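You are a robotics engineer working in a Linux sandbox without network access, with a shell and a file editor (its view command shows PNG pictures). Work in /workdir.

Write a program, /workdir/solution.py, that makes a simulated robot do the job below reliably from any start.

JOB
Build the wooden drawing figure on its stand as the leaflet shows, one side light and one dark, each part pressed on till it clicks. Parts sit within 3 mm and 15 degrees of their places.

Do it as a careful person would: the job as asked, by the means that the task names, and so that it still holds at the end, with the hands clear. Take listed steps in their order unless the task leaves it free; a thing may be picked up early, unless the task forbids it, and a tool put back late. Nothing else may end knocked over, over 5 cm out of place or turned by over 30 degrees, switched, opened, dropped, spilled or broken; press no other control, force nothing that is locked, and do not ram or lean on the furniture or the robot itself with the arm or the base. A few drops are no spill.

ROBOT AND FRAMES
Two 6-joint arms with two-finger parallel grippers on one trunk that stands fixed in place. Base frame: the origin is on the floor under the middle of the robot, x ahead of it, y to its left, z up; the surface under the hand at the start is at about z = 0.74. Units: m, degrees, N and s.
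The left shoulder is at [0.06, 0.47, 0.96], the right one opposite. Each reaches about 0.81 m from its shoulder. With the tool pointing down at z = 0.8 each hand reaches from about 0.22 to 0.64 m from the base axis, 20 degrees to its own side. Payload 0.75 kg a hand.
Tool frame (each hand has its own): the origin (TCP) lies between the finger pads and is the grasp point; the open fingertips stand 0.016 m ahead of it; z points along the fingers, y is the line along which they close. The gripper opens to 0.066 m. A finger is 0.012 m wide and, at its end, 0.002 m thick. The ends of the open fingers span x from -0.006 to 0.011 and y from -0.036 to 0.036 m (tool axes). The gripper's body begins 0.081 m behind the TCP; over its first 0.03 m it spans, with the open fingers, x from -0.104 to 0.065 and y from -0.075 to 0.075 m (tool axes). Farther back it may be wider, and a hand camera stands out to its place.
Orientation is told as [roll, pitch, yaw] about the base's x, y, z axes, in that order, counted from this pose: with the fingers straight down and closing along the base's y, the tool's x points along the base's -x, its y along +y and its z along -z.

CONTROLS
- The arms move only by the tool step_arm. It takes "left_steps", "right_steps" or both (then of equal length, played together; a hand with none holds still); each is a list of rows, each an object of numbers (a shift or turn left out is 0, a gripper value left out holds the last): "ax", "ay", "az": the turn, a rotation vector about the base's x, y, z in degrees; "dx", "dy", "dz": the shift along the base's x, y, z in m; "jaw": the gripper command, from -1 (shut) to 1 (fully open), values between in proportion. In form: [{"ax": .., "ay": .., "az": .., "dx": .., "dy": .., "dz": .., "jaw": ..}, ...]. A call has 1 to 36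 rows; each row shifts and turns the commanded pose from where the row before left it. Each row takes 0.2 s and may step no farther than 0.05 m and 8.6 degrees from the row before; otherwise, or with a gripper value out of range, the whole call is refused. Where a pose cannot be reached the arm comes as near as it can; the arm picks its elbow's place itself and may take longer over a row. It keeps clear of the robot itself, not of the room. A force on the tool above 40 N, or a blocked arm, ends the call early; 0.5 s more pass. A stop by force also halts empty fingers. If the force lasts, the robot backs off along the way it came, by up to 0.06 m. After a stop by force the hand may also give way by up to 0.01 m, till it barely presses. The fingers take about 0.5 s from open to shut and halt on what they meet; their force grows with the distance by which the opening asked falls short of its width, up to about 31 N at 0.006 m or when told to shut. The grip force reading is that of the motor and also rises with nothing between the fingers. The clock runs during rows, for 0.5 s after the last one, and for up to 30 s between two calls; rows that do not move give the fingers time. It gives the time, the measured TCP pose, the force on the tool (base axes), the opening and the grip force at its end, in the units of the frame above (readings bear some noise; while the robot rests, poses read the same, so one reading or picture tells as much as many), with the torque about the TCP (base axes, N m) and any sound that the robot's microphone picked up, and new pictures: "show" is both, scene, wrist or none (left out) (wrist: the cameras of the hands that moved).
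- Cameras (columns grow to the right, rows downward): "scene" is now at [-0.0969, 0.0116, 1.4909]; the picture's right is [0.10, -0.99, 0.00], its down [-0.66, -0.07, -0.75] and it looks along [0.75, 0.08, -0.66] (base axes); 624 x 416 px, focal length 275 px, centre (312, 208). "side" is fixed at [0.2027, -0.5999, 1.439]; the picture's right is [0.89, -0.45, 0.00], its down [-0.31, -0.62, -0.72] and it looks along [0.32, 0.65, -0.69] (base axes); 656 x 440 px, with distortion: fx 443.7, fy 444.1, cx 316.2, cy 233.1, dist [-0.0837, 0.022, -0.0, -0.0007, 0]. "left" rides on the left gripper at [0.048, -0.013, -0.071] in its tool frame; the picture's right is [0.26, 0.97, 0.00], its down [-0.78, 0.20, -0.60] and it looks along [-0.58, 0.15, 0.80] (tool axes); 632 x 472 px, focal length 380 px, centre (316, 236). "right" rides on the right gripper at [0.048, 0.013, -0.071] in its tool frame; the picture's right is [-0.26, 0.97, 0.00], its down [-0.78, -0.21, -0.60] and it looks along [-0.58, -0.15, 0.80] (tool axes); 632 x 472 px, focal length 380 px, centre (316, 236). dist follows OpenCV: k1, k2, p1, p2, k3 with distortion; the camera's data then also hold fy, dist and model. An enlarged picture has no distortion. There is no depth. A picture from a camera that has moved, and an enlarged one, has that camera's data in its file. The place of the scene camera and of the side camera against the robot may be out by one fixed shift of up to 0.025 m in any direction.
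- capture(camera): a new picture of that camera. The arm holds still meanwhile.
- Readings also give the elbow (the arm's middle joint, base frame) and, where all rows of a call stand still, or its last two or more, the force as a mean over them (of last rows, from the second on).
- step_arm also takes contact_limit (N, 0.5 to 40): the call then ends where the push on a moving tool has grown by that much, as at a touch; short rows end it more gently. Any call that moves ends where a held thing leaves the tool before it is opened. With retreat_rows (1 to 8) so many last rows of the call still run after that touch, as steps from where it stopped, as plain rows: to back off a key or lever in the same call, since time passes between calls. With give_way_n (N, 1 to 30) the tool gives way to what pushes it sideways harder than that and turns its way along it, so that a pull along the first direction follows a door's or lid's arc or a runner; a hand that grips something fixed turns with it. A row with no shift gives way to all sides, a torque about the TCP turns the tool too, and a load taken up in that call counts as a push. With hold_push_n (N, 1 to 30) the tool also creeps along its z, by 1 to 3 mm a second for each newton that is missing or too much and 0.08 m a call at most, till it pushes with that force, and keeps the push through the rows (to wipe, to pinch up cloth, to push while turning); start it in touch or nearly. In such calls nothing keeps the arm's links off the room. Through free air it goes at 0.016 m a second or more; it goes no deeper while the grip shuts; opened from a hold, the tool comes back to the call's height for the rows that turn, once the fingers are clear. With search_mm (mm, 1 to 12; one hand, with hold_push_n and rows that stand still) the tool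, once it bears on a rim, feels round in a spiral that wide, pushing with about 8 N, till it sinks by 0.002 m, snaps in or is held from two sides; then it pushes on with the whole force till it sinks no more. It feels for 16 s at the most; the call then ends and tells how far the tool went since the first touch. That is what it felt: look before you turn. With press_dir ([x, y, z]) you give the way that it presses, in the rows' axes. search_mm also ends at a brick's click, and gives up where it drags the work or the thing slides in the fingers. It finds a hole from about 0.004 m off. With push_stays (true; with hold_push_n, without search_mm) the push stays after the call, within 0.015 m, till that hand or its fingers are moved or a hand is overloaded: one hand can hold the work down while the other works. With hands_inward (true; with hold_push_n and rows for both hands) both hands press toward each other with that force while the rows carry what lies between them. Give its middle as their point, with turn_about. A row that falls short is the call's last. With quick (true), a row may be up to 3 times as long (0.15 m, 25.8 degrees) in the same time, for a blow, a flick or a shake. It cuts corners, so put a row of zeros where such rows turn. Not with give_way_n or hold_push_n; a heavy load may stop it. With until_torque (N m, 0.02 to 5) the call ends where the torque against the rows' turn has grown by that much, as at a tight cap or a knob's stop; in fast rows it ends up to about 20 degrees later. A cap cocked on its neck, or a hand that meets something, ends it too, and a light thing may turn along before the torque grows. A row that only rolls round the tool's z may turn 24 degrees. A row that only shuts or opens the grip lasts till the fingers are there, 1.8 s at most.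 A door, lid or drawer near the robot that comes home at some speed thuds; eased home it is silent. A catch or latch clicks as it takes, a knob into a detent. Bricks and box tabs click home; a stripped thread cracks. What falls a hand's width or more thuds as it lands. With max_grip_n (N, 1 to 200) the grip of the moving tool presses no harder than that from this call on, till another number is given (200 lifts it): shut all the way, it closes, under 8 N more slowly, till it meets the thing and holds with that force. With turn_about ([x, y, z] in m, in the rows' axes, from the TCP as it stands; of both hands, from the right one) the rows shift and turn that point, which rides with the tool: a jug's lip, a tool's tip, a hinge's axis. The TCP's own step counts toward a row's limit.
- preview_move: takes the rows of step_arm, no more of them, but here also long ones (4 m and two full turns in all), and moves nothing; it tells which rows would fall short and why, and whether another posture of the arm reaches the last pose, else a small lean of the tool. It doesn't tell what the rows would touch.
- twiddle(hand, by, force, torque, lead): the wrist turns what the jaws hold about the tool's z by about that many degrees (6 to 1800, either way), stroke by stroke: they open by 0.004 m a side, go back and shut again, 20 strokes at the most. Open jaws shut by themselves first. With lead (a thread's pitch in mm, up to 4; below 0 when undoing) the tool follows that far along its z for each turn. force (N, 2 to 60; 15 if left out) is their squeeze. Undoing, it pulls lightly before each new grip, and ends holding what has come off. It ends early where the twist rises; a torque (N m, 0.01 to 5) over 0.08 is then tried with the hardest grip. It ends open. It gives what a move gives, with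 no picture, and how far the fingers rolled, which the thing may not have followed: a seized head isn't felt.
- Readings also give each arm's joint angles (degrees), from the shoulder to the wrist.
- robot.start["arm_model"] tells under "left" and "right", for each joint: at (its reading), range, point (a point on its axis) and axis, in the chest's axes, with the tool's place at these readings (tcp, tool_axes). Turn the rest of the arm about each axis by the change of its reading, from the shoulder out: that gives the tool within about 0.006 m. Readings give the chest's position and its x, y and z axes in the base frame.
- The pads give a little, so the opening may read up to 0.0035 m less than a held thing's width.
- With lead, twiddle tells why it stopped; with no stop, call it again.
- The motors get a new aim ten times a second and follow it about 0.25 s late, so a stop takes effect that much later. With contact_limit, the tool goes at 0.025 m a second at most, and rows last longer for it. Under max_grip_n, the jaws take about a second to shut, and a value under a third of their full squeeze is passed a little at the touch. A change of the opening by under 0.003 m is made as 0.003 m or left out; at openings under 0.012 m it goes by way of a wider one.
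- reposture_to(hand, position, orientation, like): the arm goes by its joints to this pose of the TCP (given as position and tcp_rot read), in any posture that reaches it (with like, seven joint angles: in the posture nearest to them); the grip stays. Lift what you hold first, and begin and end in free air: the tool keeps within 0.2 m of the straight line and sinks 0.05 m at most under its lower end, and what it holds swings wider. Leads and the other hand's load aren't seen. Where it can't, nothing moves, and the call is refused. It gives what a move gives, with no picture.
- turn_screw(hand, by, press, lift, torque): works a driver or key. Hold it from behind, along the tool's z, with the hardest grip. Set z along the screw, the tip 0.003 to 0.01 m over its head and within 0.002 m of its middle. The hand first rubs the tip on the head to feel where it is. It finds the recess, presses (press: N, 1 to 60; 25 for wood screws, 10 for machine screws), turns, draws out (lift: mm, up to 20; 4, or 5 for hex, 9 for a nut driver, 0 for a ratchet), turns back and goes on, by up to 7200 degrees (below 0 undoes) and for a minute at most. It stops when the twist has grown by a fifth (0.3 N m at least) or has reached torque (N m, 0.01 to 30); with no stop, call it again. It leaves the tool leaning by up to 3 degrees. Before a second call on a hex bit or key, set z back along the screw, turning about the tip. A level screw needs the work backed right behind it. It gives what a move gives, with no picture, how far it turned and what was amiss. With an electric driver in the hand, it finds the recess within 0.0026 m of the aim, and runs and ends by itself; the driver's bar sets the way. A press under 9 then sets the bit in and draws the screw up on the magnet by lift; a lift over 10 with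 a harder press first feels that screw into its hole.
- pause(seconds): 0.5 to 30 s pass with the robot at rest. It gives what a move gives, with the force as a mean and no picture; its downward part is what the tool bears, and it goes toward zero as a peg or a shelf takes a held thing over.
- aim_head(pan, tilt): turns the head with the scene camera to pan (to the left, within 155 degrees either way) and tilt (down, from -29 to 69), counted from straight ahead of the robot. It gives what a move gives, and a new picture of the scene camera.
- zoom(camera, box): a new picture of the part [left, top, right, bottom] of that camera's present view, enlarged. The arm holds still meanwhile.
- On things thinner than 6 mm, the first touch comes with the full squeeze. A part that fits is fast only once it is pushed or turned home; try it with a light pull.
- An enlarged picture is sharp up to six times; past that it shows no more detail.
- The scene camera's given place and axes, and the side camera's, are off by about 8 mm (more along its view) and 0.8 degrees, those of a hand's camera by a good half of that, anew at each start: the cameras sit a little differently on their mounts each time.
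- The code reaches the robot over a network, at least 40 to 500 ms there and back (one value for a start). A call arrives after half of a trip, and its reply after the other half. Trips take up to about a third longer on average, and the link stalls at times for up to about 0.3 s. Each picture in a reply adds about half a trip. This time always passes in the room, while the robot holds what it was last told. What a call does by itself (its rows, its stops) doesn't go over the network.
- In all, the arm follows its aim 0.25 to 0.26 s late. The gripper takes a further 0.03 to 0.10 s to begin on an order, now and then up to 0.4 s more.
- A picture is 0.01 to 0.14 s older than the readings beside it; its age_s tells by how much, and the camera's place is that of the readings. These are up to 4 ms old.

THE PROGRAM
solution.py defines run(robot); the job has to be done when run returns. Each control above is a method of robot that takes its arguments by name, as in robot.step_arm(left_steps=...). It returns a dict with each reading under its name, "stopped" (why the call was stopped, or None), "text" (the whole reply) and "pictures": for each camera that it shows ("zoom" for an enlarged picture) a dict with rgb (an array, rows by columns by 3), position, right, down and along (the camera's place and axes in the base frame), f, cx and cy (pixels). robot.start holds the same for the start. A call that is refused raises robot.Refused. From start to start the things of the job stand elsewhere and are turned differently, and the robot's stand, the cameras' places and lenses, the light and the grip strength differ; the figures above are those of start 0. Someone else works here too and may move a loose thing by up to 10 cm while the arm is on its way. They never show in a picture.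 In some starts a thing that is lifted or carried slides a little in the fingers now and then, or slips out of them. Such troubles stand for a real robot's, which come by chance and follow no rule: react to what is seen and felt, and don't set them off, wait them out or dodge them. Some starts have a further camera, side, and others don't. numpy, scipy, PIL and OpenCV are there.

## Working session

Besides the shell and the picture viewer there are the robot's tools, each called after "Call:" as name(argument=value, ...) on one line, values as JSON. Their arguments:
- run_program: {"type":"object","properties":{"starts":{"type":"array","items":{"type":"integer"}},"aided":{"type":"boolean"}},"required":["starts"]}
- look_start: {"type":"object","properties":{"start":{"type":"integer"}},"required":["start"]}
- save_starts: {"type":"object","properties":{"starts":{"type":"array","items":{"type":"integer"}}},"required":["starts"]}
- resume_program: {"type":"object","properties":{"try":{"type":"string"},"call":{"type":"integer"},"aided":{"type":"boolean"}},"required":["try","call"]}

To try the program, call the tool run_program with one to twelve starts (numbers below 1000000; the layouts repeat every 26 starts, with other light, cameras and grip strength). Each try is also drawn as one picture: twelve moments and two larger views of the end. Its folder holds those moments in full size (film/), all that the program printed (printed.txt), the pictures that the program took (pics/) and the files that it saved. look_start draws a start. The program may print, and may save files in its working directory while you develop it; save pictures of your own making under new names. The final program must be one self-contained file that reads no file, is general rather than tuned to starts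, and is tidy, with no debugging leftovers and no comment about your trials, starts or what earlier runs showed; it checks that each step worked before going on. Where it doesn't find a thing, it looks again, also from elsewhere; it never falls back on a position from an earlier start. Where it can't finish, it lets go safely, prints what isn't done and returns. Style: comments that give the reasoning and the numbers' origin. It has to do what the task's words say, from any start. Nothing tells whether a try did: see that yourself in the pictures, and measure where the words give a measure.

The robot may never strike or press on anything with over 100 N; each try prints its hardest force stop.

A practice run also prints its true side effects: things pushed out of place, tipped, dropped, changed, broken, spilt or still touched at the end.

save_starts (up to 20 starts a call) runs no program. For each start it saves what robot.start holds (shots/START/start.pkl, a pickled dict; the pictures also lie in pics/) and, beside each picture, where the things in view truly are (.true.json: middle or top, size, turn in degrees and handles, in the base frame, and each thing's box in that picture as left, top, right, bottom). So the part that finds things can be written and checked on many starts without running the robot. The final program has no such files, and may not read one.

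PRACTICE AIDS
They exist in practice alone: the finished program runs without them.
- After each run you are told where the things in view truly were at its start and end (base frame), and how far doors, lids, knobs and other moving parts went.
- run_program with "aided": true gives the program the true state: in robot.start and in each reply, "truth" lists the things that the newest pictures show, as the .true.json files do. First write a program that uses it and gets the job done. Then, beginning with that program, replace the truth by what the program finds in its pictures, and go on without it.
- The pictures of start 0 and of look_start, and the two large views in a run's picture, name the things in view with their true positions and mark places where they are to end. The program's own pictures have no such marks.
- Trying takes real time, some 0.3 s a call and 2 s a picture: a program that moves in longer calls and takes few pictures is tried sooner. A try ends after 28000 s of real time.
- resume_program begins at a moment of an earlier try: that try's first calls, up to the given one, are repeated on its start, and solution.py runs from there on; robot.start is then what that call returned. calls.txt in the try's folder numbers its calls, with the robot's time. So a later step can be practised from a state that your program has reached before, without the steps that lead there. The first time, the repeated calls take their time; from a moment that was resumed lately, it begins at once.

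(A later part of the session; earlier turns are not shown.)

```bash
cd /workdir && cat src/g_cell.py src/h_job.py
```

```text
# ---------------------------------------------------------------------------
# Seeing and moving among the things
# ---------------------------------------------------------------------------

def log(*words):
    pass


class Cell:
    """The robot and what it knows of the table.

    Things are kept in one frame, that of the scene camera's survey. Each hand picture tells anew where
    that hand is in it, so that the arms' own errors drop out.
    """

    def __init__(self, robot):
        self.link = Link(robot)
        self.arms = [Arm(self.link, "left"), Arm(self.link, "right")]
        # The things by name, and the names of those that are in their places, the stand first.
        self.things, self.built = {}, []
        self.board, self.clutter, self.hints = None, np.zeros((0, 3)), np.zeros((0, 3))
        self.scene, self.scene_fix = None, np.eye(4)
        self.spent, self.moved = collections.defaultdict(list), set()
        self.random = np.random.default_rng(0)

    @property
    def figure(self):
        return [self.things[name] for name in self.built]

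    @property
    def loose(self):
        return [thing for thing in self.things.values() if thing not in self.figure]

    @property
    def to_do(self):
        return [name for name in ORDER if name not in self.built]

    @property
    def missing(self):
        return [name for name in SHAPES if name not in [*self.things, *(arm.load.name for arm in self.arms if arm.load)]]

    def figure_slack(self, shifts, turns):
        """The stand slides on the board under a push of some 5 N, with all that is on it."""
        return Slack(self.figure, self.things["stand"].T, (shifts, shifts, 0.3), (0.1, 0.1, turns))

    def obstacles(self, *but):
        """What stands on the table. An arm that is left out has the other arm in its way, too."""
        others = [other.cloud() for other in self.arms if other not in but and any(arm in but for arm in self.arms)]
        return Obstacles(self.board, [thing for thing in self.things.values() if thing not in but],
                         np.vstack([self.clutter, *others]))

    def other(self, arm):
        return self.arms[arm is self.arms[0]]

    def home(self, arm):
        """A pose that leaves the whole table in the scene camera's view and the other arm free."""
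        return shift(*arm.shoulder + (0.22, 0.04 * arm.side, 0.1)) @ ry(np.pi)

    def travel(self, arm, T, pace=1.0):
        """Takes a hand to T through free air, after the other one has gone home."""
        self.park(self.other(arm))
        self.go(arm, T, pace)

    def park(self, arm):
        if gap(arm.where(), self.home(arm))[0] > 0.05:
            self.go(arm, self.home(arm))

    def go(self, arm, T, pace=1.0):
        obstacles, goal = self.obstacles(arm), arm.joints(T, anyhow=True)
        route = obstacles.route(arm, goal, 0.025) or obstacles.route(arm, goal, 0.01)
        if route is None:
            raise Setback(f"the {arm.name} arm has no clear way")
        path, before = [], arm.q
        for q in route:
            arm.recall(q)
            q = arm.joints(arm.reading(arm.tool(q)), anyhow=True)
            # A row at rest keeps the trailing arm from cutting the corner.
            path += [q + arm.lag(q, np.sign(q - before))] * 2
            before = q
        arm.drive(path, pace)

    def calibrate(self, arm, picture):
        """Finds where a hand's camera sits from the fingertips in its picture. Tells whether these showed."""
        view = View(picture)
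        view.T = arm.mount.copy()
        tips = Thing("fingertips", np.eye(4), fingers(round(arm.opening, 4), 4))
        fit([view], [tips], [Slack([view], view.T, (3, 3, 5), 0.3)], (9, 7, 5, 4, 3, 2, 1, 0.7))
        log("calibrated", arm.name, tips.score, (view.T[:3, 3] - arm.mount[:3, 3]) / MM)
        if tips.score > 0.35:
            arm.camera = view.T
        return tips.score > 0.35

    def scene_view(self, box):
        view = View(self.link("zoom", camera="scene", box=[float(edge) for edge in box])["pictures"]["zoom"])
        view.T = self.scene_fix @ view.T
        return view

    def scene_zoom(self, point, times=6):
        """An enlarged scene picture around a point."""
        size = self.scene.size / times
        corner = np.clip(self.scene.project(apply(inv(self.scene_fix), point))[0] - size / 2, 0, self.scene.size - size)
        return self.scene_view([*corner, *corner + size])

    def scene_tiles(self):
        """Enlarged scene pictures that cover the table, at about 1.5 pixels a millimetre."""
        size, views = self.scene.size / 5.2, []
        x, y = np.meshgrid(*(np.linspace(low, high, 30) for low, high in AREA + [[0.02, -0.02], [0.04, -0.04]]))
        pixels = self.scene.project(np.column_stack([x.ravel(), y.ravel(), np.full(x.size, FLOOR)]))[0]

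        def corners(values, span, limit):
            low, high = max(values.min(), 0), min(values.max(), limit)
            return np.clip(np.linspace(low, high - span, int(np.ceil((high - low) / span / 0.97))), 0, limit - span)

        for top in corners(pixels[:, 1], size[1], self.scene.size[1]):
            band = pixels[(pixels[:, 1] >= top) & (pixels[:, 1] <= top + size[1])]
            views += [self.scene_view([left, top, left + size[0], top + size[1]])
                      for left in corners(band[:, 0], size[0], self.scene.size[0])]
        return views

    def begin(self):
        """Measures the cameras, finds board and parts, and brings the survey's frame onto the arms'."""
        firsts = [(arm, arm.T, self.link.start["pictures"][arm.name]) for arm in self.arms]
        for arm, T, picture in firsts:
            self.calibrate(arm, picture)
            arm.anchor(arm.joints(self.home(arm)))
        for pan, tilt in ((0, 50), (15, 45), (-15, 55)):
            self.scene = View(self.link("aim_head", pan=pan, tilt=tilt)["pictures"]["scene"])
            views = self.scene_tiles()
            if board := TopView(views).find_board():
                self.board = board
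                break
        else:
            raise Setback("the kit's board is not in sight")
        before = views[0].T
        level(views, self.board)
        self.scene_fix = views[0].T @ inv(before)
        self.survey(views)
        offsets = []
        for arm, T, picture in firsts:
            view, hand, shown = self.look(arm, 0.06, picture)
            if len(shown) > 2:
                offsets.append(arm.off * (1, 1, 0))
                if self.missing:
                    self.take_stock(TopView([view], [hand]))
            arm.note_pose(arm.tool(arm.aim))
        if offsets:
            back = shift(*-np.mean(offsets, axis=0))
            for thing in [self.board, *self.things.values()]:
                thing.T = back @ thing.T
            self.clutter, self.scene_fix = apply(back, self.clutter), back @ self.scene_fix
            for arm in self.arms:
                arm.off, arm.sightings = apply(back, arm.off), []
        if self.missing:
            self.seek(self.missing)

    def take_stock(self, top):
        """Checks the loose things against a view from above, and seeks all others in what is left over."""
        sure = self.figure
        shows = top.seen & (sum((top.cover(thing) for thing in sure), np.zeros(top.seen.shape)) == 0)
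        unseen, doubtful = [], []
        for thing in [thing for thing in self.things.values() if thing not in sure]:
            mask, T = top.cover(thing) > 0, thing.T
            if shows[mask].sum() <= 0.75 * mask.sum():
                unseen.append(thing)
            elif top.judge(thing, self.board, [other for other in self.things.values() if other is not thing], (3, 2, 1.5, 1)) > 1.5:
                sure = sure + [thing]
            else:
                thing.T = T
                doubtful.append(thing)
        held = [arm.load for arm in self.arms if arm.load]
        found = top.find([name for name in SHAPES if name not in [thing.name for thing in sure + held]], self.board, sure + unseen)
        for thing in unseen:
            # A thing that is believed to lie out of view only gives way to a clear find.
            if thing.name in found and found[thing.name].merit < max(1.5, thing.merit - 0.1):
                del found[thing.name]
        for thing in doubtful:
            if top.likeness(thing) < 0.3 or any(np.linalg.norm(other.centre - thing.centre) < 0.012 for other in found.values()):
                del self.things[thing.name]
        self.things.update(found)
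        log("stock", "doubtful", [t.name for t in doubtful], *[f"{n}:{t.merit:.2f}" for n, t in found.items()], "MISSING", self.missing)

    def follow_figure(self):
        """Finds the figure in a scene picture if it has been pushed. Gives that picture's view."""
        start, tried = [thing.T for thing in self.figure], []
        at = self.figure[0].centre
        view = self.scene_zoom((at + self.figure[-1].centre) / 2, 3)
        screens = self.loose + [Thing("body", arm.where(), HAND_BODY + fingers(round(arm.opening, 2))) for arm in self.arms]
        for yaw in (None, 0, 15, -15, 35, -35):
            if yaw is not None:
                slack = self.figure_slack(10, 10)
                slack.move(np.r_[0, 0, 0, 0, 0, yaw * DEG])
                pixel = view.project(at + search([view], self.figure, [], 0.11))[0]
                slack.move(np.r_[(view.on_plane(pixel, at[2]) - at) @ slack.hinge[:3, :3], 0, 0, 0])
            fit([view], self.figure, [self.figure_slack(5, 8), Slack([view], shift(*at), 0.3, 0.3)], (6, 4, 3, 2, 1.5, 1), screens)
            tried.append((mean_score(self.figure), [thing.T for thing in self.figure]))
            log("figure", view, self.figure, screens, yaw, tried[-1][0], self.figure[0].T[:3, 3] / MM, rotvec(self.figure[0].T) / DEG)
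            for thing, T in zip(self.figure, start):
                thing.T = T
            if tried[-1][0] > 0.55:
                break
        score, poses = max(tried, key=lambda entry: entry[0])
        # Small differences are left to the closer looks.
        if score > 0.45 and np.any(np.greater(gap(poses[0], start[0]), (4 * MM, 4 * DEG))):
            for thing, T in zip(self.figure, poses):
                thing.T = T
        return view

    def check_figure(self):
        """Forgets parts that have come off the figure."""
        view = self.follow_figure()
        fit([view], self.figure, [Slack([view], shift(*self.figure[0].centre), 4, 0.5)], (4, 3, 2, 1.5, 1), self.loose)
        log("check", view, self.figure, self.loose)
        for thing in self.figure[:0:-1] * int(mean_score(self.figure) > 0.4):
            if thing.seen > 25 and thing.score < 0.2 and not any(thing.name in bearers_of(name) for name in self.built):
                self.built.remove(thing.name)
                del self.things[thing.name]
        self.link.snaps = min(self.link.snaps, len(self.built) - 1)

    def survey(self, views=None):
        """Takes stock with the scene camera. Notes where missing parts may be: unexplained wood, or behind the figure."""
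        if not views:
            for arm in self.arms:
                self.park(arm)
        top = TopView(views or self.scene_tiles())
        if self.figure:
            self.check_figure()
        self.take_stock(top)
        self.clutter = top.clutter(self.board, self.things.values())
        left = top.wood > 0.5
        for thing in self.loose:
            left &= cv2.dilate(top.cover(thing), np.ones((7, 7))) == 0
        self.hints = top.grid[left & (self.board.inside(top.grid) > -0.1)][::20]

    def seek(self, names):
        """Looks for things from close above, all over the table, the likeliest spots first."""
        spots = np.array([(x, y, FLOOR) for x in (0.34, 0.57) for y in (-0.38, -0.19, 0, 0.19, 0.38)])
        spots[:, :2] += self.random.uniform(-0.03, 0.03, (len(spots), 2))
        ways = np.array([(x, y, z) for x in (-0.14, -0.07, 0) for y in (-0.08, 0, 0.08) for z in (0.24, 0.3)])
        while len(spots) and set(names) & set(self.missing):
            near = np.linalg.norm(spots[:, None] - self.hints, axis=2) < 0.13
            best = near.sum(1).argmax()
            arm = self.arms[int(spots[best, 1] < 0)]
            T = self.obstacles().vantage(arm, spots[best], ways, 15 * np.linalg.norm(ways[:, :2], axis=1))
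            spots, self.hints = np.delete(spots, best, 0), self.hints[~near[best]]
            if T is not None:
                self.travel(arm, T)
                view, hand, _ = self.look(arm, 0.03)
                self.take_stock(TopView([view], [hand]))

    def hand_view(self, arm, picture=None):
        """A picture from a hand, and that hand as a thing, both where the hand is believed to be."""
        view = View(picture or self.link("capture", camera=arm.name)["pictures"][arm.name])
        arm.note_pose(view.T @ inv(arm.mount))
        hand = Thing("hand", arm.where(), fingers(round(arm.opening, 3)))
        view.T = hand.T @ arm.camera
        return view, hand

    def look(self, arm, reach, picture=None):
        """Finds a hand's place, and that of the things near it, from its picture.

        The hand may be off by about reach. Gives the picture's view, the hand, and the things that showed.
        """
        view, hand = self.hand_view(arm, picture)
        screens = [hand] + ([Thing(arm.load.name, hand.T @ arm.grip)] if arm.load else [])
        rig = [view, *screens]
        things = [thing for thing in self.things.values() if view.holds(view.project(thing.centre)[0], -20)
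                  and 0.03 < view.project(thing.centre)[1] < view.T[2, 3] - TABLE + 0.25]
        before = {thing: thing.T for thing in things + self.figure}
        slack = Slack(rig, hand.T, max(2, reach / MM / 3), 2.5 if reach else 1)
        if reach:
            slack.move(np.r_[-search([view], things, [], reach) @ hand.T[:3, :3], 0, 0, 0])
            fit([view], things + [self.board], [slack], (10, 8, 6, 5, 4, 3), screens)
        # Board, figure and parts share out what they disagree.
        free = [lying_slack(thing, 2.5, 5) for thing in things if thing not in self.figure]
        free.append(Slack([self.board], self.board.T, (1.5, 1.5, 0.01), (0.001, 0.001, 0.2)))
        if self.figure:
            free.append(self.figure_slack(1.5, 1))
        fit([view], things + [self.board], [slack] + free, (4, 3, 2, 1.5, 1) if reach else (3, 2, 1.5, 1), screens)
        shown = [thing for thing in things if thing.score > 0.45]
        kept = shown + (self.figure if set(self.figure) & set(shown) else [])
        for thing, T in before.items():
            if thing not in kept:
                thing.T = T
            elif thing not in self.figure:
                self.board.bear(thing, view.T[:3, 3])
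        if shown:
            arm.seen_at(hand.T)
        log("look", arm.name, view, things + [self.board], screens, arm.off / MM, rotvec(arm.askew) / DEG)
        return view, hand, shown
# ---------------------------------------------------------------------------
# What to carry where
# ---------------------------------------------------------------------------

# The stand's turn: toes toward the robot, the light side at the left arm.
FACING = rz(-np.pi / 2)


class Foreman(Cell):
    """Chooses the next carry."""

    chosen_site = None

    @property
    def site(self):
        """The stand's pose under the figure."""
        return self.things["stand"].T if self.built else self.chosen_site

    def choose_site(self):
        """Where the stand is to be: on a flat floor, between the arms, with few parts to clear away."""
        stand = self.things["stand"]
        spots = np.array([(x, y, 0) for x in np.arange(0.36, 0.53, 0.01) for y in np.arange(-0.1, 0.11, 0.01)] + [stand.T[:3, 3]])
        spots[:, 2] = self.board.floor(spots)
        pins = KDTree(apply(self.board.T, [(u * MM, v * MM, 0) for u, v in BOARD_PINS])).query(spots)[0]
        inside = self.board.inside(spots)
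        costs = ((spots[:, 0] - 0.43) / 0.04) ** 2 + (spots[:, 1] / 0.04) ** 2
        for thing in self.loose:
            costs += CARRY * (self.distance(thing, spots) < 0.063)
        fair = np.where((pins > 0.065) & ((inside > 0.05) | (inside < -0.068)), costs, np.inf)[:-1]
        askew = gap(stand.T, FACING)[1]
        if askew < 15 * DEG and stand.T[2, 2] > np.cos(3 * DEG) and not -0.056 < inside[-1] < 0.04 and costs[-1] < fair.min() + CARRY:
            return stand.T
        return shift(*spots[fair.argmin()]) @ FACING

    def distance(self, thing, spots):
        return KDTree(apply(thing.T, skin(thing.name, 8 * MM))[:, :2]).query(spots[..., :2])[0]

    def planner(self, name, ahead=False, rough=False):
        """The planner for a part. Ahead: with the figure as it will be at that part's turn."""
        thing, coming = self.things[name], self.to_do[:self.to_do.index(name)]
        now = later = self.obstacles(thing)
        if coming:
            things = [other for other in now.things if other.name not in coming]
            later = Obstacles(self.board, things + [Thing(n, self.site @ seat_of(n)) for n in coming], self.clutter)
        return Planner(self.arms, thing, (self.site @ seat_of(name))[None], later if ahead else now, self.spent, later, rough)

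    def detour(self, name, rough=False):
        """The best step that puts a thing down somewhere better."""
        plan, kind = self.planner(name, rough=rough), kind_of(name)
        if name == "stand":
            spots, ways, yaws = [(self.site[:3, 3], 0)], [np.eye(4)], range(0, 360, 30)
        else:
            # Slim parts would topple if they were stood up.
            spots = plan.obstacles.free_spots(plan.thing, self.site[:3, 3])
            ways, yaws = RESTS[name][:None if kind in ("foot", "hips", "chest") else -1], range(0, 360, 30)
        options = [(shift(*spot) @ rz(yaw * DEG) @ way, cost + (2 if kind == "chest" and way[2, 2] > 0.9 else 0))
                   for spot, cost in spots for way in ways for yaw in yaws]
        step = plan.by_way_of(*map(np.array, zip(*options))) if options else None
        return self.detour(name, rough=True) if (step is None or step.cost > 30) and not rough and name != "stand" else step

    def next_step(self, name):
        """The next carry toward getting a thing to its place: which thing, and how."""
        if name == "stand":
            for thing in self.loose:
                if self.distance(thing, self.site[:3, 3]) < 0.063 and (step := self.detour(thing.name)):
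                    return thing.name, step
        step = self.planner(name).direct()
        if step and step.cost < CARRY + 2:
            return name, step
        options = [(step.cost, name, step)] if step else []
        if step := self.detour(name):
            options.append((step.cost + CARRY, name, step))
        if min([option[0] for option in options], default=np.inf) > 25:
            options += self.clearings(name)
        if not options:
            raise Setback(f"no hand can take the {name}")
        return min(options, key=lambda option: option[0])[1:]

    def clearings(self, name):
        """Carries that take another part out of this one's way, with the cost of the whole."""
        thing, options = self.things[name], []
        goal = apply(self.site @ seat_of(name), thing.middle)
        near = {other.name: min(np.linalg.norm(other.centre - at) for at in (thing.centre, goal))
                for other in self.loose if other is not thing}
        for other in sorted((other for other in near if near[other] < 0.16), key=near.get)[:5]:
            kept = self.things.pop(other)
            step = self.planner(name).direct()
            rest = step.cost if step else CARRY + step.cost if (step := self.detour(name)) else np.inf
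            self.things[other] = kept
            if rest < 25 and (step := self.detour(other)):
                options.append((rest + CARRY + min(step.cost, 10), other, step))
                break
        return options

    def hemmed_in(self):
        """A loose part that the growing figure would put out of the hands' reach, and a carry that takes it away."""
        for thing in self.loose:
            if self.distance(thing, self.site[:3, 3]) < 0.17 and thing.name not in (*self.moved, "stand"):
                step = self.planner(thing.name, ahead=True).direct()
                if step and step.cost < 2 * CARRY:
                    self.moved.add(thing.name)
                elif step := self.detour(thing.name):
                    return thing.name, step
        return None, None
```

```bash
cd /workdir && cat src/i_work.py src/z_debug.py
```

```text
# ---------------------------------------------------------------------------
# Handling the parts
# ---------------------------------------------------------------------------

class Worker(Foreman):
    """Takes parts, puts them down and presses them on."""

    def inspect(self, arm, thing, reach):
        """Looks at a thing from a hand, and seeks it nearby if it doesn't lie as was thought. Tells whether it does."""
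        view, hand, _ = self.look(arm, reach)
        if thing.score < 0.6:
            self.take_stock(TopView([view], [hand]))
        return self.things.get(thing.name) is thing and thing.score > 0.45

    def take(self, name, step):
        """Takes a part as planned. Gives False, with the hand empty, if it doesn't lie as was thought."""
        arm, thing = step.arm, self.things[name]
        thing.T, opening = step.start, opening_for(step.width, step.twist)

        def goal():
            return self.obstacles(thing).backed_off(twisted(thing.T @ step.grip, step.twist), opening)[0]

        def close_in():
            for up, back in ((0, 0.03), (6 * MM, 6 * MM)):
                arm.reach(hover(goal(), up, back))
                self.look(arm, 0)
                if thing.score < 0.35:
                    return False
            for _ in range(3):
                arm.reach(hover(goal(), -0.5 * MM), pace=0.25)
                miss = (arm.where() - goal())[:3, 3]
                if np.linalg.norm(miss) < 2.5 * MM and miss[2] < 0.8 * MM:
                    break
            log("miss", miss / MM, rotvec(inv(goal()) @ arm.where()) / DEG, "tips", self.obstacles().tips(arm.where(), arm.opening) / MM, arm.trim / DEG * 10)
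            # Farther off than the arm scatters, a finger has landed on something.
            return np.linalg.norm(miss) < 4.5 * MM

        planned = goal()
        self.spent[name].append((arm.name, planned))
        self.travel(arm, lookout(planned))
        if not self.inspect(arm, thing, 0.025) or np.any(np.greater(gap(planned, goal()), (0.012, 12 * DEG))):
            return False
        arm.jaws(opening)
        if not close_in():
            arm.reach(hover(arm.where(), 3 * MM, 0.02), lookout(planned))
            self.inspect(arm, thing, 0.01)
            return False
        # A rough grip is only as firm as the part's weight asks for.
        arm.shut(200 if not step.rough else 18 if name in ("hips", "chest") else 8)
        log("closed", arm.opening / MM, step.width / MM)
        # The pads give by up to 3.5 mm. A rough grip may also turn the part between them.
        if not (4 * MM if step.rough else step.width - 5 * MM) < arm.opening < step.width + 4.5 * MM:
            raise Setback(f"the fingers closed to {arm.opening / MM:.0f} mm on the {name}, not to {step.width / MM:.0f}")
        # The pads centre the part and square it by about half; along their faces it stays as it lay.
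        slip = inv(arm.where() @ PINCH) @ thing.T @ step.grip @ PINCH
        arm.grip = PINCH @ shift(*slip[:3, 3] * (1, 0, 1)) @ turn(rotvec(slip) * (0.5, 1, 0.5)) @ inv(step.grip @ PINCH)
        arm.load, arm.source = self.things.pop(name), arm.where()
        # The stand weighs 0.6 kg; the parts are too light to matter.
        arm.weight = 5.9 if name == "stand" else 0.0
        arm.reach(hover(arm.source, 0.02), hover(arm.source, 0.05))
        self.look_in_hand(arm)
        return True

    def look_in_hand(self, arm, known=False):
        """Finds how the load sits between the fingers. Gives the hand's view, the hand and the load.

        One view tells some turns poorly, so a pose that is known is kept while it fits.
        """
        view, hand = self.hand_view(arm)
        if arm.opening < 4 * MM:
            raise Setback(f"the {arm.load.name} has left the fingers")
        pads, tried = hand.T @ PINCH, []
        for doubt, pitch, slide in [(0.1, 0, 0)] * known + list(itertools.product([1], (0, 15, -15), (0, 7, -7))):
            part = Thing(arm.load.name, pads @ shift(slide * MM) @ ry(pitch * DEG) @ inv(pads) @ hand.T @ arm.grip)
            slack = Slack([part], pads, doubt * np.array([3, 1.5, 3]), doubt * np.array([5, 10, 4]))
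            fit([view], [part], [slack], (5, 4, 3, 2, 1, 1) if doubt == 1 else (1.5, 1), [hand, *self.figure])
            tried.append(part)
            if part.score > 0.55:
                break
        part = max(tried, key=lambda part: part.score + 0.15 * (part is tried[0]))
        change = inv(pads) @ part.T @ inv(hand.T @ arm.grip) @ pads
        if part.score > 0.45:
            arm.grip = inv(hand.T) @ part.T
        part.T = hand.T @ arm.grip
        log("held", view, [part], [hand], change[:3, 3] / MM, rotvec(change) / DEG, arm.opening / MM, len(tried))
        return view, hand, part

    def let_go(self, arm, T):
        """Opens the hand a little, leaving its load at T."""
        thing, arm.load, arm.weight = arm.load, None, 0.0
        thing.T, self.things[thing.name] = T, thing
        # The arm stops pushing as the fingers open, but its command stays; that is taken back in one row.
        arm.jaws(min(arm.opening + 9 * MM, STROKE))
        arm.drive([arm.q + arm.lag(arm.q, 0)], 1.2)
        return thing

    def withdraw(self, arm):
        arm.reach(arm.where() @ shift(0, 0, -0.025), lookout(arm.where()))

    def put(self, arm, place, planned):
        """Puts a hand's load down at a place. If it has turned in the fingers, the planned tool pose is kept to as needed."""
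        obstacles, middle = self.obstacles(arm), apply(place, arm.load.middle)
        for share in (1, 0.7, 0.4, 0):
            T = blend(planned, place @ inv(arm.grip), share)
            T = shift(*middle - apply(T @ arm.grip, arm.load.middle)) @ T
            points = apply(T @ arm.grip, arm.load.points)
            T = hover(T, -min((points[:, 2] - self.board.floor(points)).min(), obstacles.tips(T, arm.opening)))
            if np.isfinite(strain(arm, np.array([T, lookout(T)])).sum() + obstacles.reaching(arm, T, arm.opening + 9 * MM)):
                break
        self.travel(arm, hover(T, 0.04))
        self.look(arm, 0.02)
        arm.reach(hover(T, 0.012))
        self.look(arm, 0)
        arm.nudge(ORIGIN, T[:3, 3], -1.5 * MM, (1.5, 0))
        log("put down", share, (arm.where() - T)[:3, 3] / MM, arm.force)
        if arm.weight:
            arm.weight = 0.0
            arm.nudge(ORIGIN, T[:3, 3], -1.5 * MM, (9, 0))
        thing = self.let_go(arm, arm.where() @ arm.grip)
        thing.T = turn(lean(thing), thing.centre) @ thing.T
        self.board.bear(thing, thing.centre + UP)
        self.withdraw(arm)
        self.inspect(arm, thing, 0.01)

    def seat(self, name):
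        """A part's place on the pins that bear it, turned as the stand is."""
        places = [(self.things[below].T @ inv(seat_of(below)) @ seat_of(name))[:3, 3] for below in bearers_of(name)]
        return pose(self.site[:3, :3], np.mean(places, axis=0))

    def post_watcher(self, arm, point):
        """Brings a hand to where it sees a joint from the front and its own side, nearly level. Tells whether it can."""
        options = list(itertools.product((0.24, 0.30), (25, 40, 55), (12, 22, 34)))
        ways = [far * np.array([-np.sin(a * DEG) * np.cos(e * DEG), arm.side * np.cos(a * DEG) * np.cos(e * DEG), np.sin(e * DEG)])
                for far, a, e in options]
        costs = [((a - 35) / 20) ** 2 + ((e - 12) / 15) ** 2 + 5 * far for far, a, e in options]
        T = self.obstacles(arm).vantage(arm, point, ways, costs)
        if T is None:
            return False
        self.go(arm, T)
        return bool(self.look(arm, 0.04)[2])

    def hand_zoom(self, arm, point, width):
        """An enlarged picture of what lies around a point in a hand's view."""
        view = arm.lens
        view.T = arm.where() @ arm.camera
        pixel, depth = view.project(point)
        size = view.size * min(width * view.f / depth / view.size[0], 1)
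        corner = np.clip(pixel - size / 2, 0, view.size - size)
        return self.hand_view(arm, self.link("zoom", camera=arm.name, box=np.r_[corner, corner + size].tolist())["pictures"]["zoom"])[0]

    def sight(self, arm, watcher, reach=0.0):
        """Measures the held part against its seat, from all sides that can see the joint.

        Gives the part's pose in the seat's frame. With a reach, the hand may be off by that much.
        """
        own, hand, part = self.look_in_hand(arm, known=True)
        before = {thing: thing.T for thing in self.figure}
        body = Thing("body", hand.T, HAND_BODY)
        rig, seat = [own, hand, body, part], self.seat(part.name)[:3, 3]
        point = (seat + part.centre) / 2 if reach else seat + 0.012 * UP
        views = [self.scene_zoom(point)] + ([self.hand_zoom(watcher, point, 0.16 + 4 * reach)] if watcher else [])
        bearers = [self.things[below] for below in bearers_of(part.name) if below != "stand"]
        slacks = [Slack([view], shift(*point), *sigmas) for view, sigmas in zip(views, ((2, 0.3), (4, 1.5)))]
        slacks.append(self.figure_slack(2, 1.5))
        if reach:
            for view, slack in zip(views, slacks):
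                slack.move(np.r_[-search([view], self.figure, rig[1:], 0.012), 0, 0, 0])
            fit(views, self.figure, slacks, (3, 2, 1.5), rig[1:])
            change = shift(*search(views, [part], [hand, body, *self.figure], reach))
            for member in rig:
                member.T = change @ member.T
        slacks += [Slack([below], below.T, 0.3, (0.1, 0.1, 0.1 if kind_of(below.name) in ROUND else 1)) for below in bearers]
        slacks += [Slack(rig, shift(*part.T[:3, 3]), 5, 2.5), Slack([part], hand.T @ PINCH, (1.5, 0.7, 1.5), (2, 4, 2))]
        fit(views + [own], self.figure + [part], slacks, (4, 3, 2, 1.5, 1, 0.7) if reach else (2.5, 1.5, 1, 0.7), [hand, body])
        for view in views + [own]:
            log("", view, self.figure + [part], [hand, body])
        if min(part.score, mean_score(self.figure)) < (0.38 if reach else 0.45):
            for thing, T in before.items():
                thing.T = T
            if reach:
                raise Setback(f"the {part.name} and its seat don't show where they should")
            return self.sight(arm, watcher, 0.012)
        arm.seen_at(hand.T)
        arm.grip = inv(hand.T) @ part.T
        if watcher:
            watcher.seen_at(views[1].T @ inv(watcher.camera))
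        miss = inv(self.seat(part.name)) @ part.T
        miss = miss @ max(symmetries(part.name), key=lambda way: np.trace(miss @ way))
        log("sight", miss[:3, 3] / MM, rotvec(miss) / DEG, "inhand", slacks[-1].used[:3] / MM, slacks[-1].used[3:] / DEG,
            "off", arm.off / MM, rotvec(arm.askew) / DEG, "site", self.site[:3, 3] / MM, rotvec(self.site) / DEG)
        return miss

    def seated(self, arm, height=0.0):
        """The tool's pose that holds its load squarely, that high over its seat, with the least turn."""
        name = arm.load.name
        poses = self.seat(name) @ shift(0, 0, height) @ symmetries(name) @ inv(arm.grip)
        return max(poses, key=lambda T: np.trace(T[:3, :3] @ arm.where()[:3, :3].T))

    def line_up(self, arm, watcher, top):
        """Brings a load to 5 mm over the pin's top, so that the shoulder alone can lower it on. Tells whether it is there."""
        name = arm.load.name
        # A degree of yaw moves the hips' holes by 0.3 mm and the shoulders' pins by 0.65.
        limits = np.array([2, 2, 1.2 if name in ("hips", "chest") else 90 if kind_of(name) in ROUND else 4]) * DEG
        for _ in range(6):
            miss = self.sight(arm, watcher)
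            mouth = self.seat(name)[:3, 3] + (top - 0.5 * MM) * UP
            if (np.abs(rotvec(miss)) > limits).any():
                arm.reach(self.seated(arm, top + 7 * MM), pace=0.25)
            elif arm.nudge(arm.grip[:3, 3], mouth, 5 * MM, (0.65, 3)):
                return True
            log("settled", arm.settle(arm.grip[:3, 3], mouth, 5 * MM, (0.45, 2.5)))
        return False

    def insert(self, arm, watcher):
        """Lowers a load onto its pin."""
        name = arm.load.name
        # The rod meets the hips 2 mm before the pins do.
        top = (PIN + 2 * (name == "hips")) * MM
        for _ in range(4):
            arm.reach(self.seated(arm, top + 0.01), pace=0.25)
            arm.settle(arm.grip[:3, 3], self.seat(name)[:3, 3] + top * UP, 6 * MM, (1, 3))
            if not self.line_up(arm, watcher, top):
                break
            seat = self.seat(name)[:3, 3]
            arm.nudge(arm.grip[:3, 3], seat + (top - 0.5 * MM) * UP, -3 * MM, (9, 0))
            log("dip", (inv(self.seat(name)) @ arm.where() @ arm.grip)[:3, 3] / MM, arm.force)
            arm.nudge(arm.grip[:3, 3], seat, 0, (0.8, 0))
            log("down", (inv(self.seat(name)) @ arm.where() @ arm.grip)[:3, 3] / MM, arm.force)
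            miss = self.sight(arm, watcher)
            # On the pin's rounded end the part may stick by friction; on the hole's rim it stays higher, and aside.
            if miss[2, 3] < 4 * MM or miss[2, 3] < 7 * MM and np.linalg.norm(miss[:2, 3]) < 1.2 * MM:
                return
            arm.reach(hover(arm.where(), 0.01), pace=0.25)
        raise Setback(f"the {name} doesn't find its pin")

    def mount(self, arm, grip):
        """Brings a hand's load onto its pin and presses it home. Grip is the hold that was planned."""
        name = arm.load.name
        self.follow_figure()
        T = self.seat(name) @ symmetries(name) @ inv(arm.grip)
        index = best_seat(arm, T, seat_costs(arm, name, T, 0), arm.opening, self.obstacles(), 7 * MM)[1]
        if index is None:
            raise Setback(f"the {name} sits too far askew in the fingers")
        self.travel(arm, entry(T[index]))
        watcher = self.other(arm)
        if not self.post_watcher(watcher, self.seat(name)[:3, 3] + 0.015 * UP):
            watcher = None
        self.sight(arm, watcher, 0.024)
        arm.reach(self.seated(arm, 0.028))
        self.insert(arm, watcher)
        owed = self.unlatched()
        for again in range(3):
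            log("tips", lowest(inv(arm.grip), np.vstack([piece.points for piece in fingers(round(arm.opening, 3))])) / MM)
            self.press(arm)
            if self.unlatched() >= owed and self.sight(arm, watcher)[2, 3] > 5 * MM:
                raise Setback(f"the {name} doesn't go down its pin")
            part = self.release(arm)
            arm.reach(arm.where() @ shift(0, 0, -0.025))
            if self.unlatched() <= (owed if again else 0) or again == 2:
                break
            # It hasn't snapped, or something has popped. A fresh grip leaves it straight on its pin.
            T = max(part.T @ symmetries(name) @ grip, key=lambda T: np.trace(T @ inv(arm.where())))
            arm.reach(hover(T, 1.5 * MM, 0.02))
            arm.reach(hover(T, 1.5 * MM), pace=0.25)
            arm.shut()
            arm.load = self.things.pop(self.built.pop())
            arm.grip = max(inv(arm.where()) @ hover(part.T, 1 * MM) @ symmetries(name), key=lambda T: np.trace(T @ grip))
            self.sight(arm, watcher, 0.008)
        arm.reach(lookout(arm.where(), 0.05))
        log("BUILT", name, self.unlatched(), rotvec(inv(self.site) @ self.things[name].T) / DEG)

    def release(self, arm):
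        """Lets go of a part on its pin. It sets itself straight there, but keeps its yaw."""
        name = arm.load.name
        yaw = rotvec(max(inv(self.seat(name)) @ arm.where() @ arm.grip @ symmetries(name), key=np.trace))[2]
        T = self.seat(name) @ rz(0 if kind_of(name) in ROUND else yaw)
        self.built.append(name)
        return self.let_go(arm, T)

    def unlatched(self):
        """How many of the figure's joints aren't home, going by the sounds."""
        return len(self.built) - 1 - self.link.snaps

    def press(self, arm):
        """Pushes a load down till it snaps; that takes 5 to 8 N. Ends with a light push."""
        down, at = np.array([0, 1, 0, 0, 0, 0]), arm.grip[:3, 3]
        q = arm.q.copy()
        q[1] += (self.seat(arm.load.name)[2, 3] - apply(arm.where(), at)[2]) / arm.slopes(q, at)[2, 1]
        for push in (3, 6, 9, 12, 15):
            arm.drive([q + arm.lag(q, down) + push * arm.thrust(q, at)])
            log("push", push, (inv(self.seat(arm.load.name)) @ arm.where() @ arm.grip)[:3, 3] / MM, arm.force, arm.opening / MM)
            if self.unlatched() < 0:
                break
        arm.drive([arm.q + arm.lag(arm.q, 0) + 3 * arm.thrust(q, at)])
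        log("eased", (inv(self.seat(arm.load.name)) @ arm.where() @ arm.grip)[:3, 3] / MM, arm.force)

    def advance(self):
        """Does the next carry."""
        if self.built == ["stand"] and np.any(np.greater(gap(self.site, self.chosen_site), (0.03, 20 * DEG))):
            self.built.clear()
        name = self.to_do[0]
        if name not in self.things:
            self.survey()
        if name not in self.things:
            self.seek([name])
        if name not in self.things:
            raise Setback(f"the {name} is not to be seen")
        if name == "stand":
            self.chosen_site = self.choose_site()
            if self.chosen_site is self.things[name].T:
                self.built.append(name)
                return
        # The stand's rod is in the way of far parts, and the figure is from the shins on.
        other, step = self.hemmed_in() if name in ("stand", "light shin") else (None, None)
        if other is None:
            other, step = self.next_step(name)
        log("STEP", other, step.arm.name, step.cost, step.final, step.rough, rotvec(step.twist) / DEG, (step.goal @ step.grip)[:3, 2] * 10, (step.goal @ step.grip)[:3, 0] * 10)
        if not self.take(other, step):
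            return
        if step.final and other != "stand":
            self.mount(step.arm, step.grip)
        else:
            self.put(step.arm, step.goal, step.goal @ step.grip)
            self.spent[other].clear()
            self.moved.add(other)

    def put_aside(self, arm):
        """Puts a load down on a free spot, the way up that it was taken."""
        obstacles, taken, lay = self.obstacles(arm), arm.source, arm.source @ arm.grip
        spots = [(self.site[:3, 3], 0)] if arm.weight else obstacles.free_spots(arm.load, self.site[:3, 3])
        middle = apply(lay, arm.load.middle)
        options = [(shift(*(spot - middle) * (1, 1, 0)) @ turn((0, 0, yaw * DEG), middle), cost)
                   for spot, cost in spots for yaw in range(-90, 91, 15)] + [(np.eye(4), 20)]
        changes, costs = map(np.array, zip(*options))
        T = changes @ taken
        index = cheapest(costs + strain(arm, T) + strain(arm, lookout(T)),
                         lambda index: obstacles.reaching(arm, hover(T[index], 0.005), arm.opening + 9 * MM))[1]
        change = changes[index or -1]
        self.put(arm, change @ lay, change @ taken)

    def back_off(self, arm):
        """Gets a hand into free air after a setback."""
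        arm.step([{}])
        if arm.load and arm.opening < 4 * MM:
            arm.load, arm.weight = None, 0.0
        if arm.load and self.built and self.unlatched() < 0:
            self.release(arm)
        T = arm.where()
        if self.obstacles().finger_room(T, arm.opening) < 0.04 or T[2, 3] < FLOOR + 0.05:
            if not arm.load:
                arm.jaws(min(arm.opening + 9 * MM, STROKE))
            # A load may be on a pin, so it goes straight up first.
            arm.reach(hover(T, 0.014 if arm.load else 0.002), hover(T, 0.02, 0.05))
        if arm.adrift:
            arm.anchor(arm.q + arm.lag(arm.q, 0))

    def rest(self):
        """Gets both hands empty and home."""
        for arm in self.arms:
            self.back_off(arm)
        for arm in self.arms:
            if arm.load:
                self.put_aside(arm)
        for arm in self.arms:
            self.park(arm)

    def build(self):
        """Works through the leaflet, and gives up on a part only after many tries."""
        tries, upset = collections.Counter(), False
        while self.to_do and tries[self.to_do[0]] < 24:
            name = self.to_do[0]
            tries[name] += 1
            try:
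                if upset:
                    self.rest()
                    self.survey()
                    upset = False
                else:
                    self.advance()
                if not self.to_do:
                    self.rest()
                    self.check_figure()
            except Setback as setback:
                print(f"Setback at the {name}: {setback}.")
                log("SETBACK", setback)
                tries[name] += 2
                upset = True


def run(robot):
    worker = Worker(robot)
    try:
        worker.begin()
        worker.build()
    except Setback as setback:
        print(f"Can't begin: {setback}.")
    for _ in range(3):
        try:
            worker.rest()
            break
        except Setback as setback:
            print(f"Setback while clearing the hands: {setback}.")
    if worker.to_do:
        print("Not done:", ", ".join(worker.to_do))
    elif worker.unlatched() > 0:
        print(f"All parts are on their pins, but {worker.unlatched()} of them weren't heard to click.")
    else:
        print("The figure is built; every part was heard to click.")
import pickle, time, sys, re
np.set_printoptions(precision=2, suppress=True, linewidth=200)
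_N = [0]; _T0 = time.time(); _CALLS = [0]; _TRUTH = {}; _LOG = open('log.txt', 'w'); _RAW = open('raw.txt', 'w')
def _draw(v, things, screens=()):
    im = np.clip(v.rgb[:, :, ::-1], 0, 255).astype(np.uint8).copy()
    o = Outline(v, things, screens)
    if len(o.places):
        d, s = o.find(.0008)
        for p, a, b, sc in zip(o.pixels, d, s, o.scale):
            cv2.circle(im, tuple(np.round(p * 8).astype(int)), 7, (255, 255, 0) if b > .3 and abs(a) < max(.0005, 1 / sc) else (255, 0, 255), -1, cv2.LINE_AA, 3)
    return im
def _short(n): return ''.join(w[:2] for w in n.split()) if 'fore' not in n else n[:2] + 'fa'
def log(*words):
    out = []; words = list(words)
    while words:
        w = words.pop(0)
        if isinstance(w, View):
            things, screens = words.pop(0), words.pop(0); _N[0] += 1
            im = _draw(w, things, screens); cv2.putText(im, '%d' % _N[0], (5, 30), 0, 1, (0, 255, 255), 2)
            cv2.imwrite('d%03d.jpg' % _N[0], im)
            pickle.dump((_CALLS[0], w.T, [(t.name, t.T) for t in things], [(t.name, t.T) for t in screens]), open('d%03d.pkl' % _N[0], 'wb'))
            out.append('d%03d' % _N[0] + ' ' + ' '.join('%s:%.2f' % (_short(t.name), t.score) for t in things if t.seen > 10))
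        elif isinstance(w, (float, np.floating)): out.append('%.2f' % w)
        elif isinstance(w, np.ndarray): out.append('[' + ' '.join('%.1f' % x for x in w.ravel()) + ']')
        else: out.append(str(w))
    print('c%d %ds %dp' % (_CALLS[0], time.time() - _T0, time.process_time()), *out, file=_LOG, flush=True)
class Spy:
    def __init__(s, robot): s._r = robot; s.start = robot.start; s.Refused = robot.Refused
    def __getattr__(s, n):
        def f(**k):
            r = getattr(s._r, n)(**k); _CALLS[0] += 1
            for t in r.get('truth', []): _TRUTH[t['name']] = t
            print('#%d' % _CALLS[0], n, {a: ('%d rows' % len(b), np.round(np.sum([[w.get(x, 0) for x in ('dx', 'dy', 'dz')] for w in b], 0), 4).tolist(), b[-1].get('jaw')) if a.endswith('steps') else b for a, b in k.items()}, '\n' + r['text'], file=_RAW, flush=True)
            extra = [l for l in r['text'].split('\n') if not re.match(r'((left|right) joints allow a turn about the tool.s z of|time_s|(left|right)_(position|tcp_rot|force|mean force|moment|mean moment|finger_gap|grasp_force|joint angles|elbow)|chest (position|axes)|head pan, tilt):', l)]
            if n in ('step_arm', 'reposture_to') and (r['stopped'] or extra): log('reply', n, r['stopped'], extra)
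            return r
        return f
import ctypes, glob, os
cv2.setNumThreads(1)
for _f in glob.glob(os.path.dirname(np.__file__) + '/../*.libs/*openblas*'):
    for _n in ('scipy_openblas_set_num_threads64_', 'scipy_openblas_set_num_threads'):
        try: getattr(ctypes.CDLL(_f), _n)(1)
        except Exception: pass
class _P(pickle.Pickler):
    def persistent_id(s, o):
        if isinstance(o, type) and globals().get(o.__name__) is o: return ('cls', o.__name__)
        if isinstance(o, Spy): return ('robot', 0)
        if isinstance(o, list) and o and isinstance(o[0], Piece):
            for n, p in SHAPES.items():
                if p is o: return ('shape', n)
def dump(c):
    with open('state%04d.pkl' % _CALLS[0], 'wb') as f: _P(f).dump(c)
def restore(path, robot):
    class U(pickle.Unpickler):
        def persistent_load(s, p): return globals()[p[1]] if p[0] == 'cls' else SHAPES[p[1]] if p[0] == 'shape' else robot
    return U(open(path, 'rb')).load()
```

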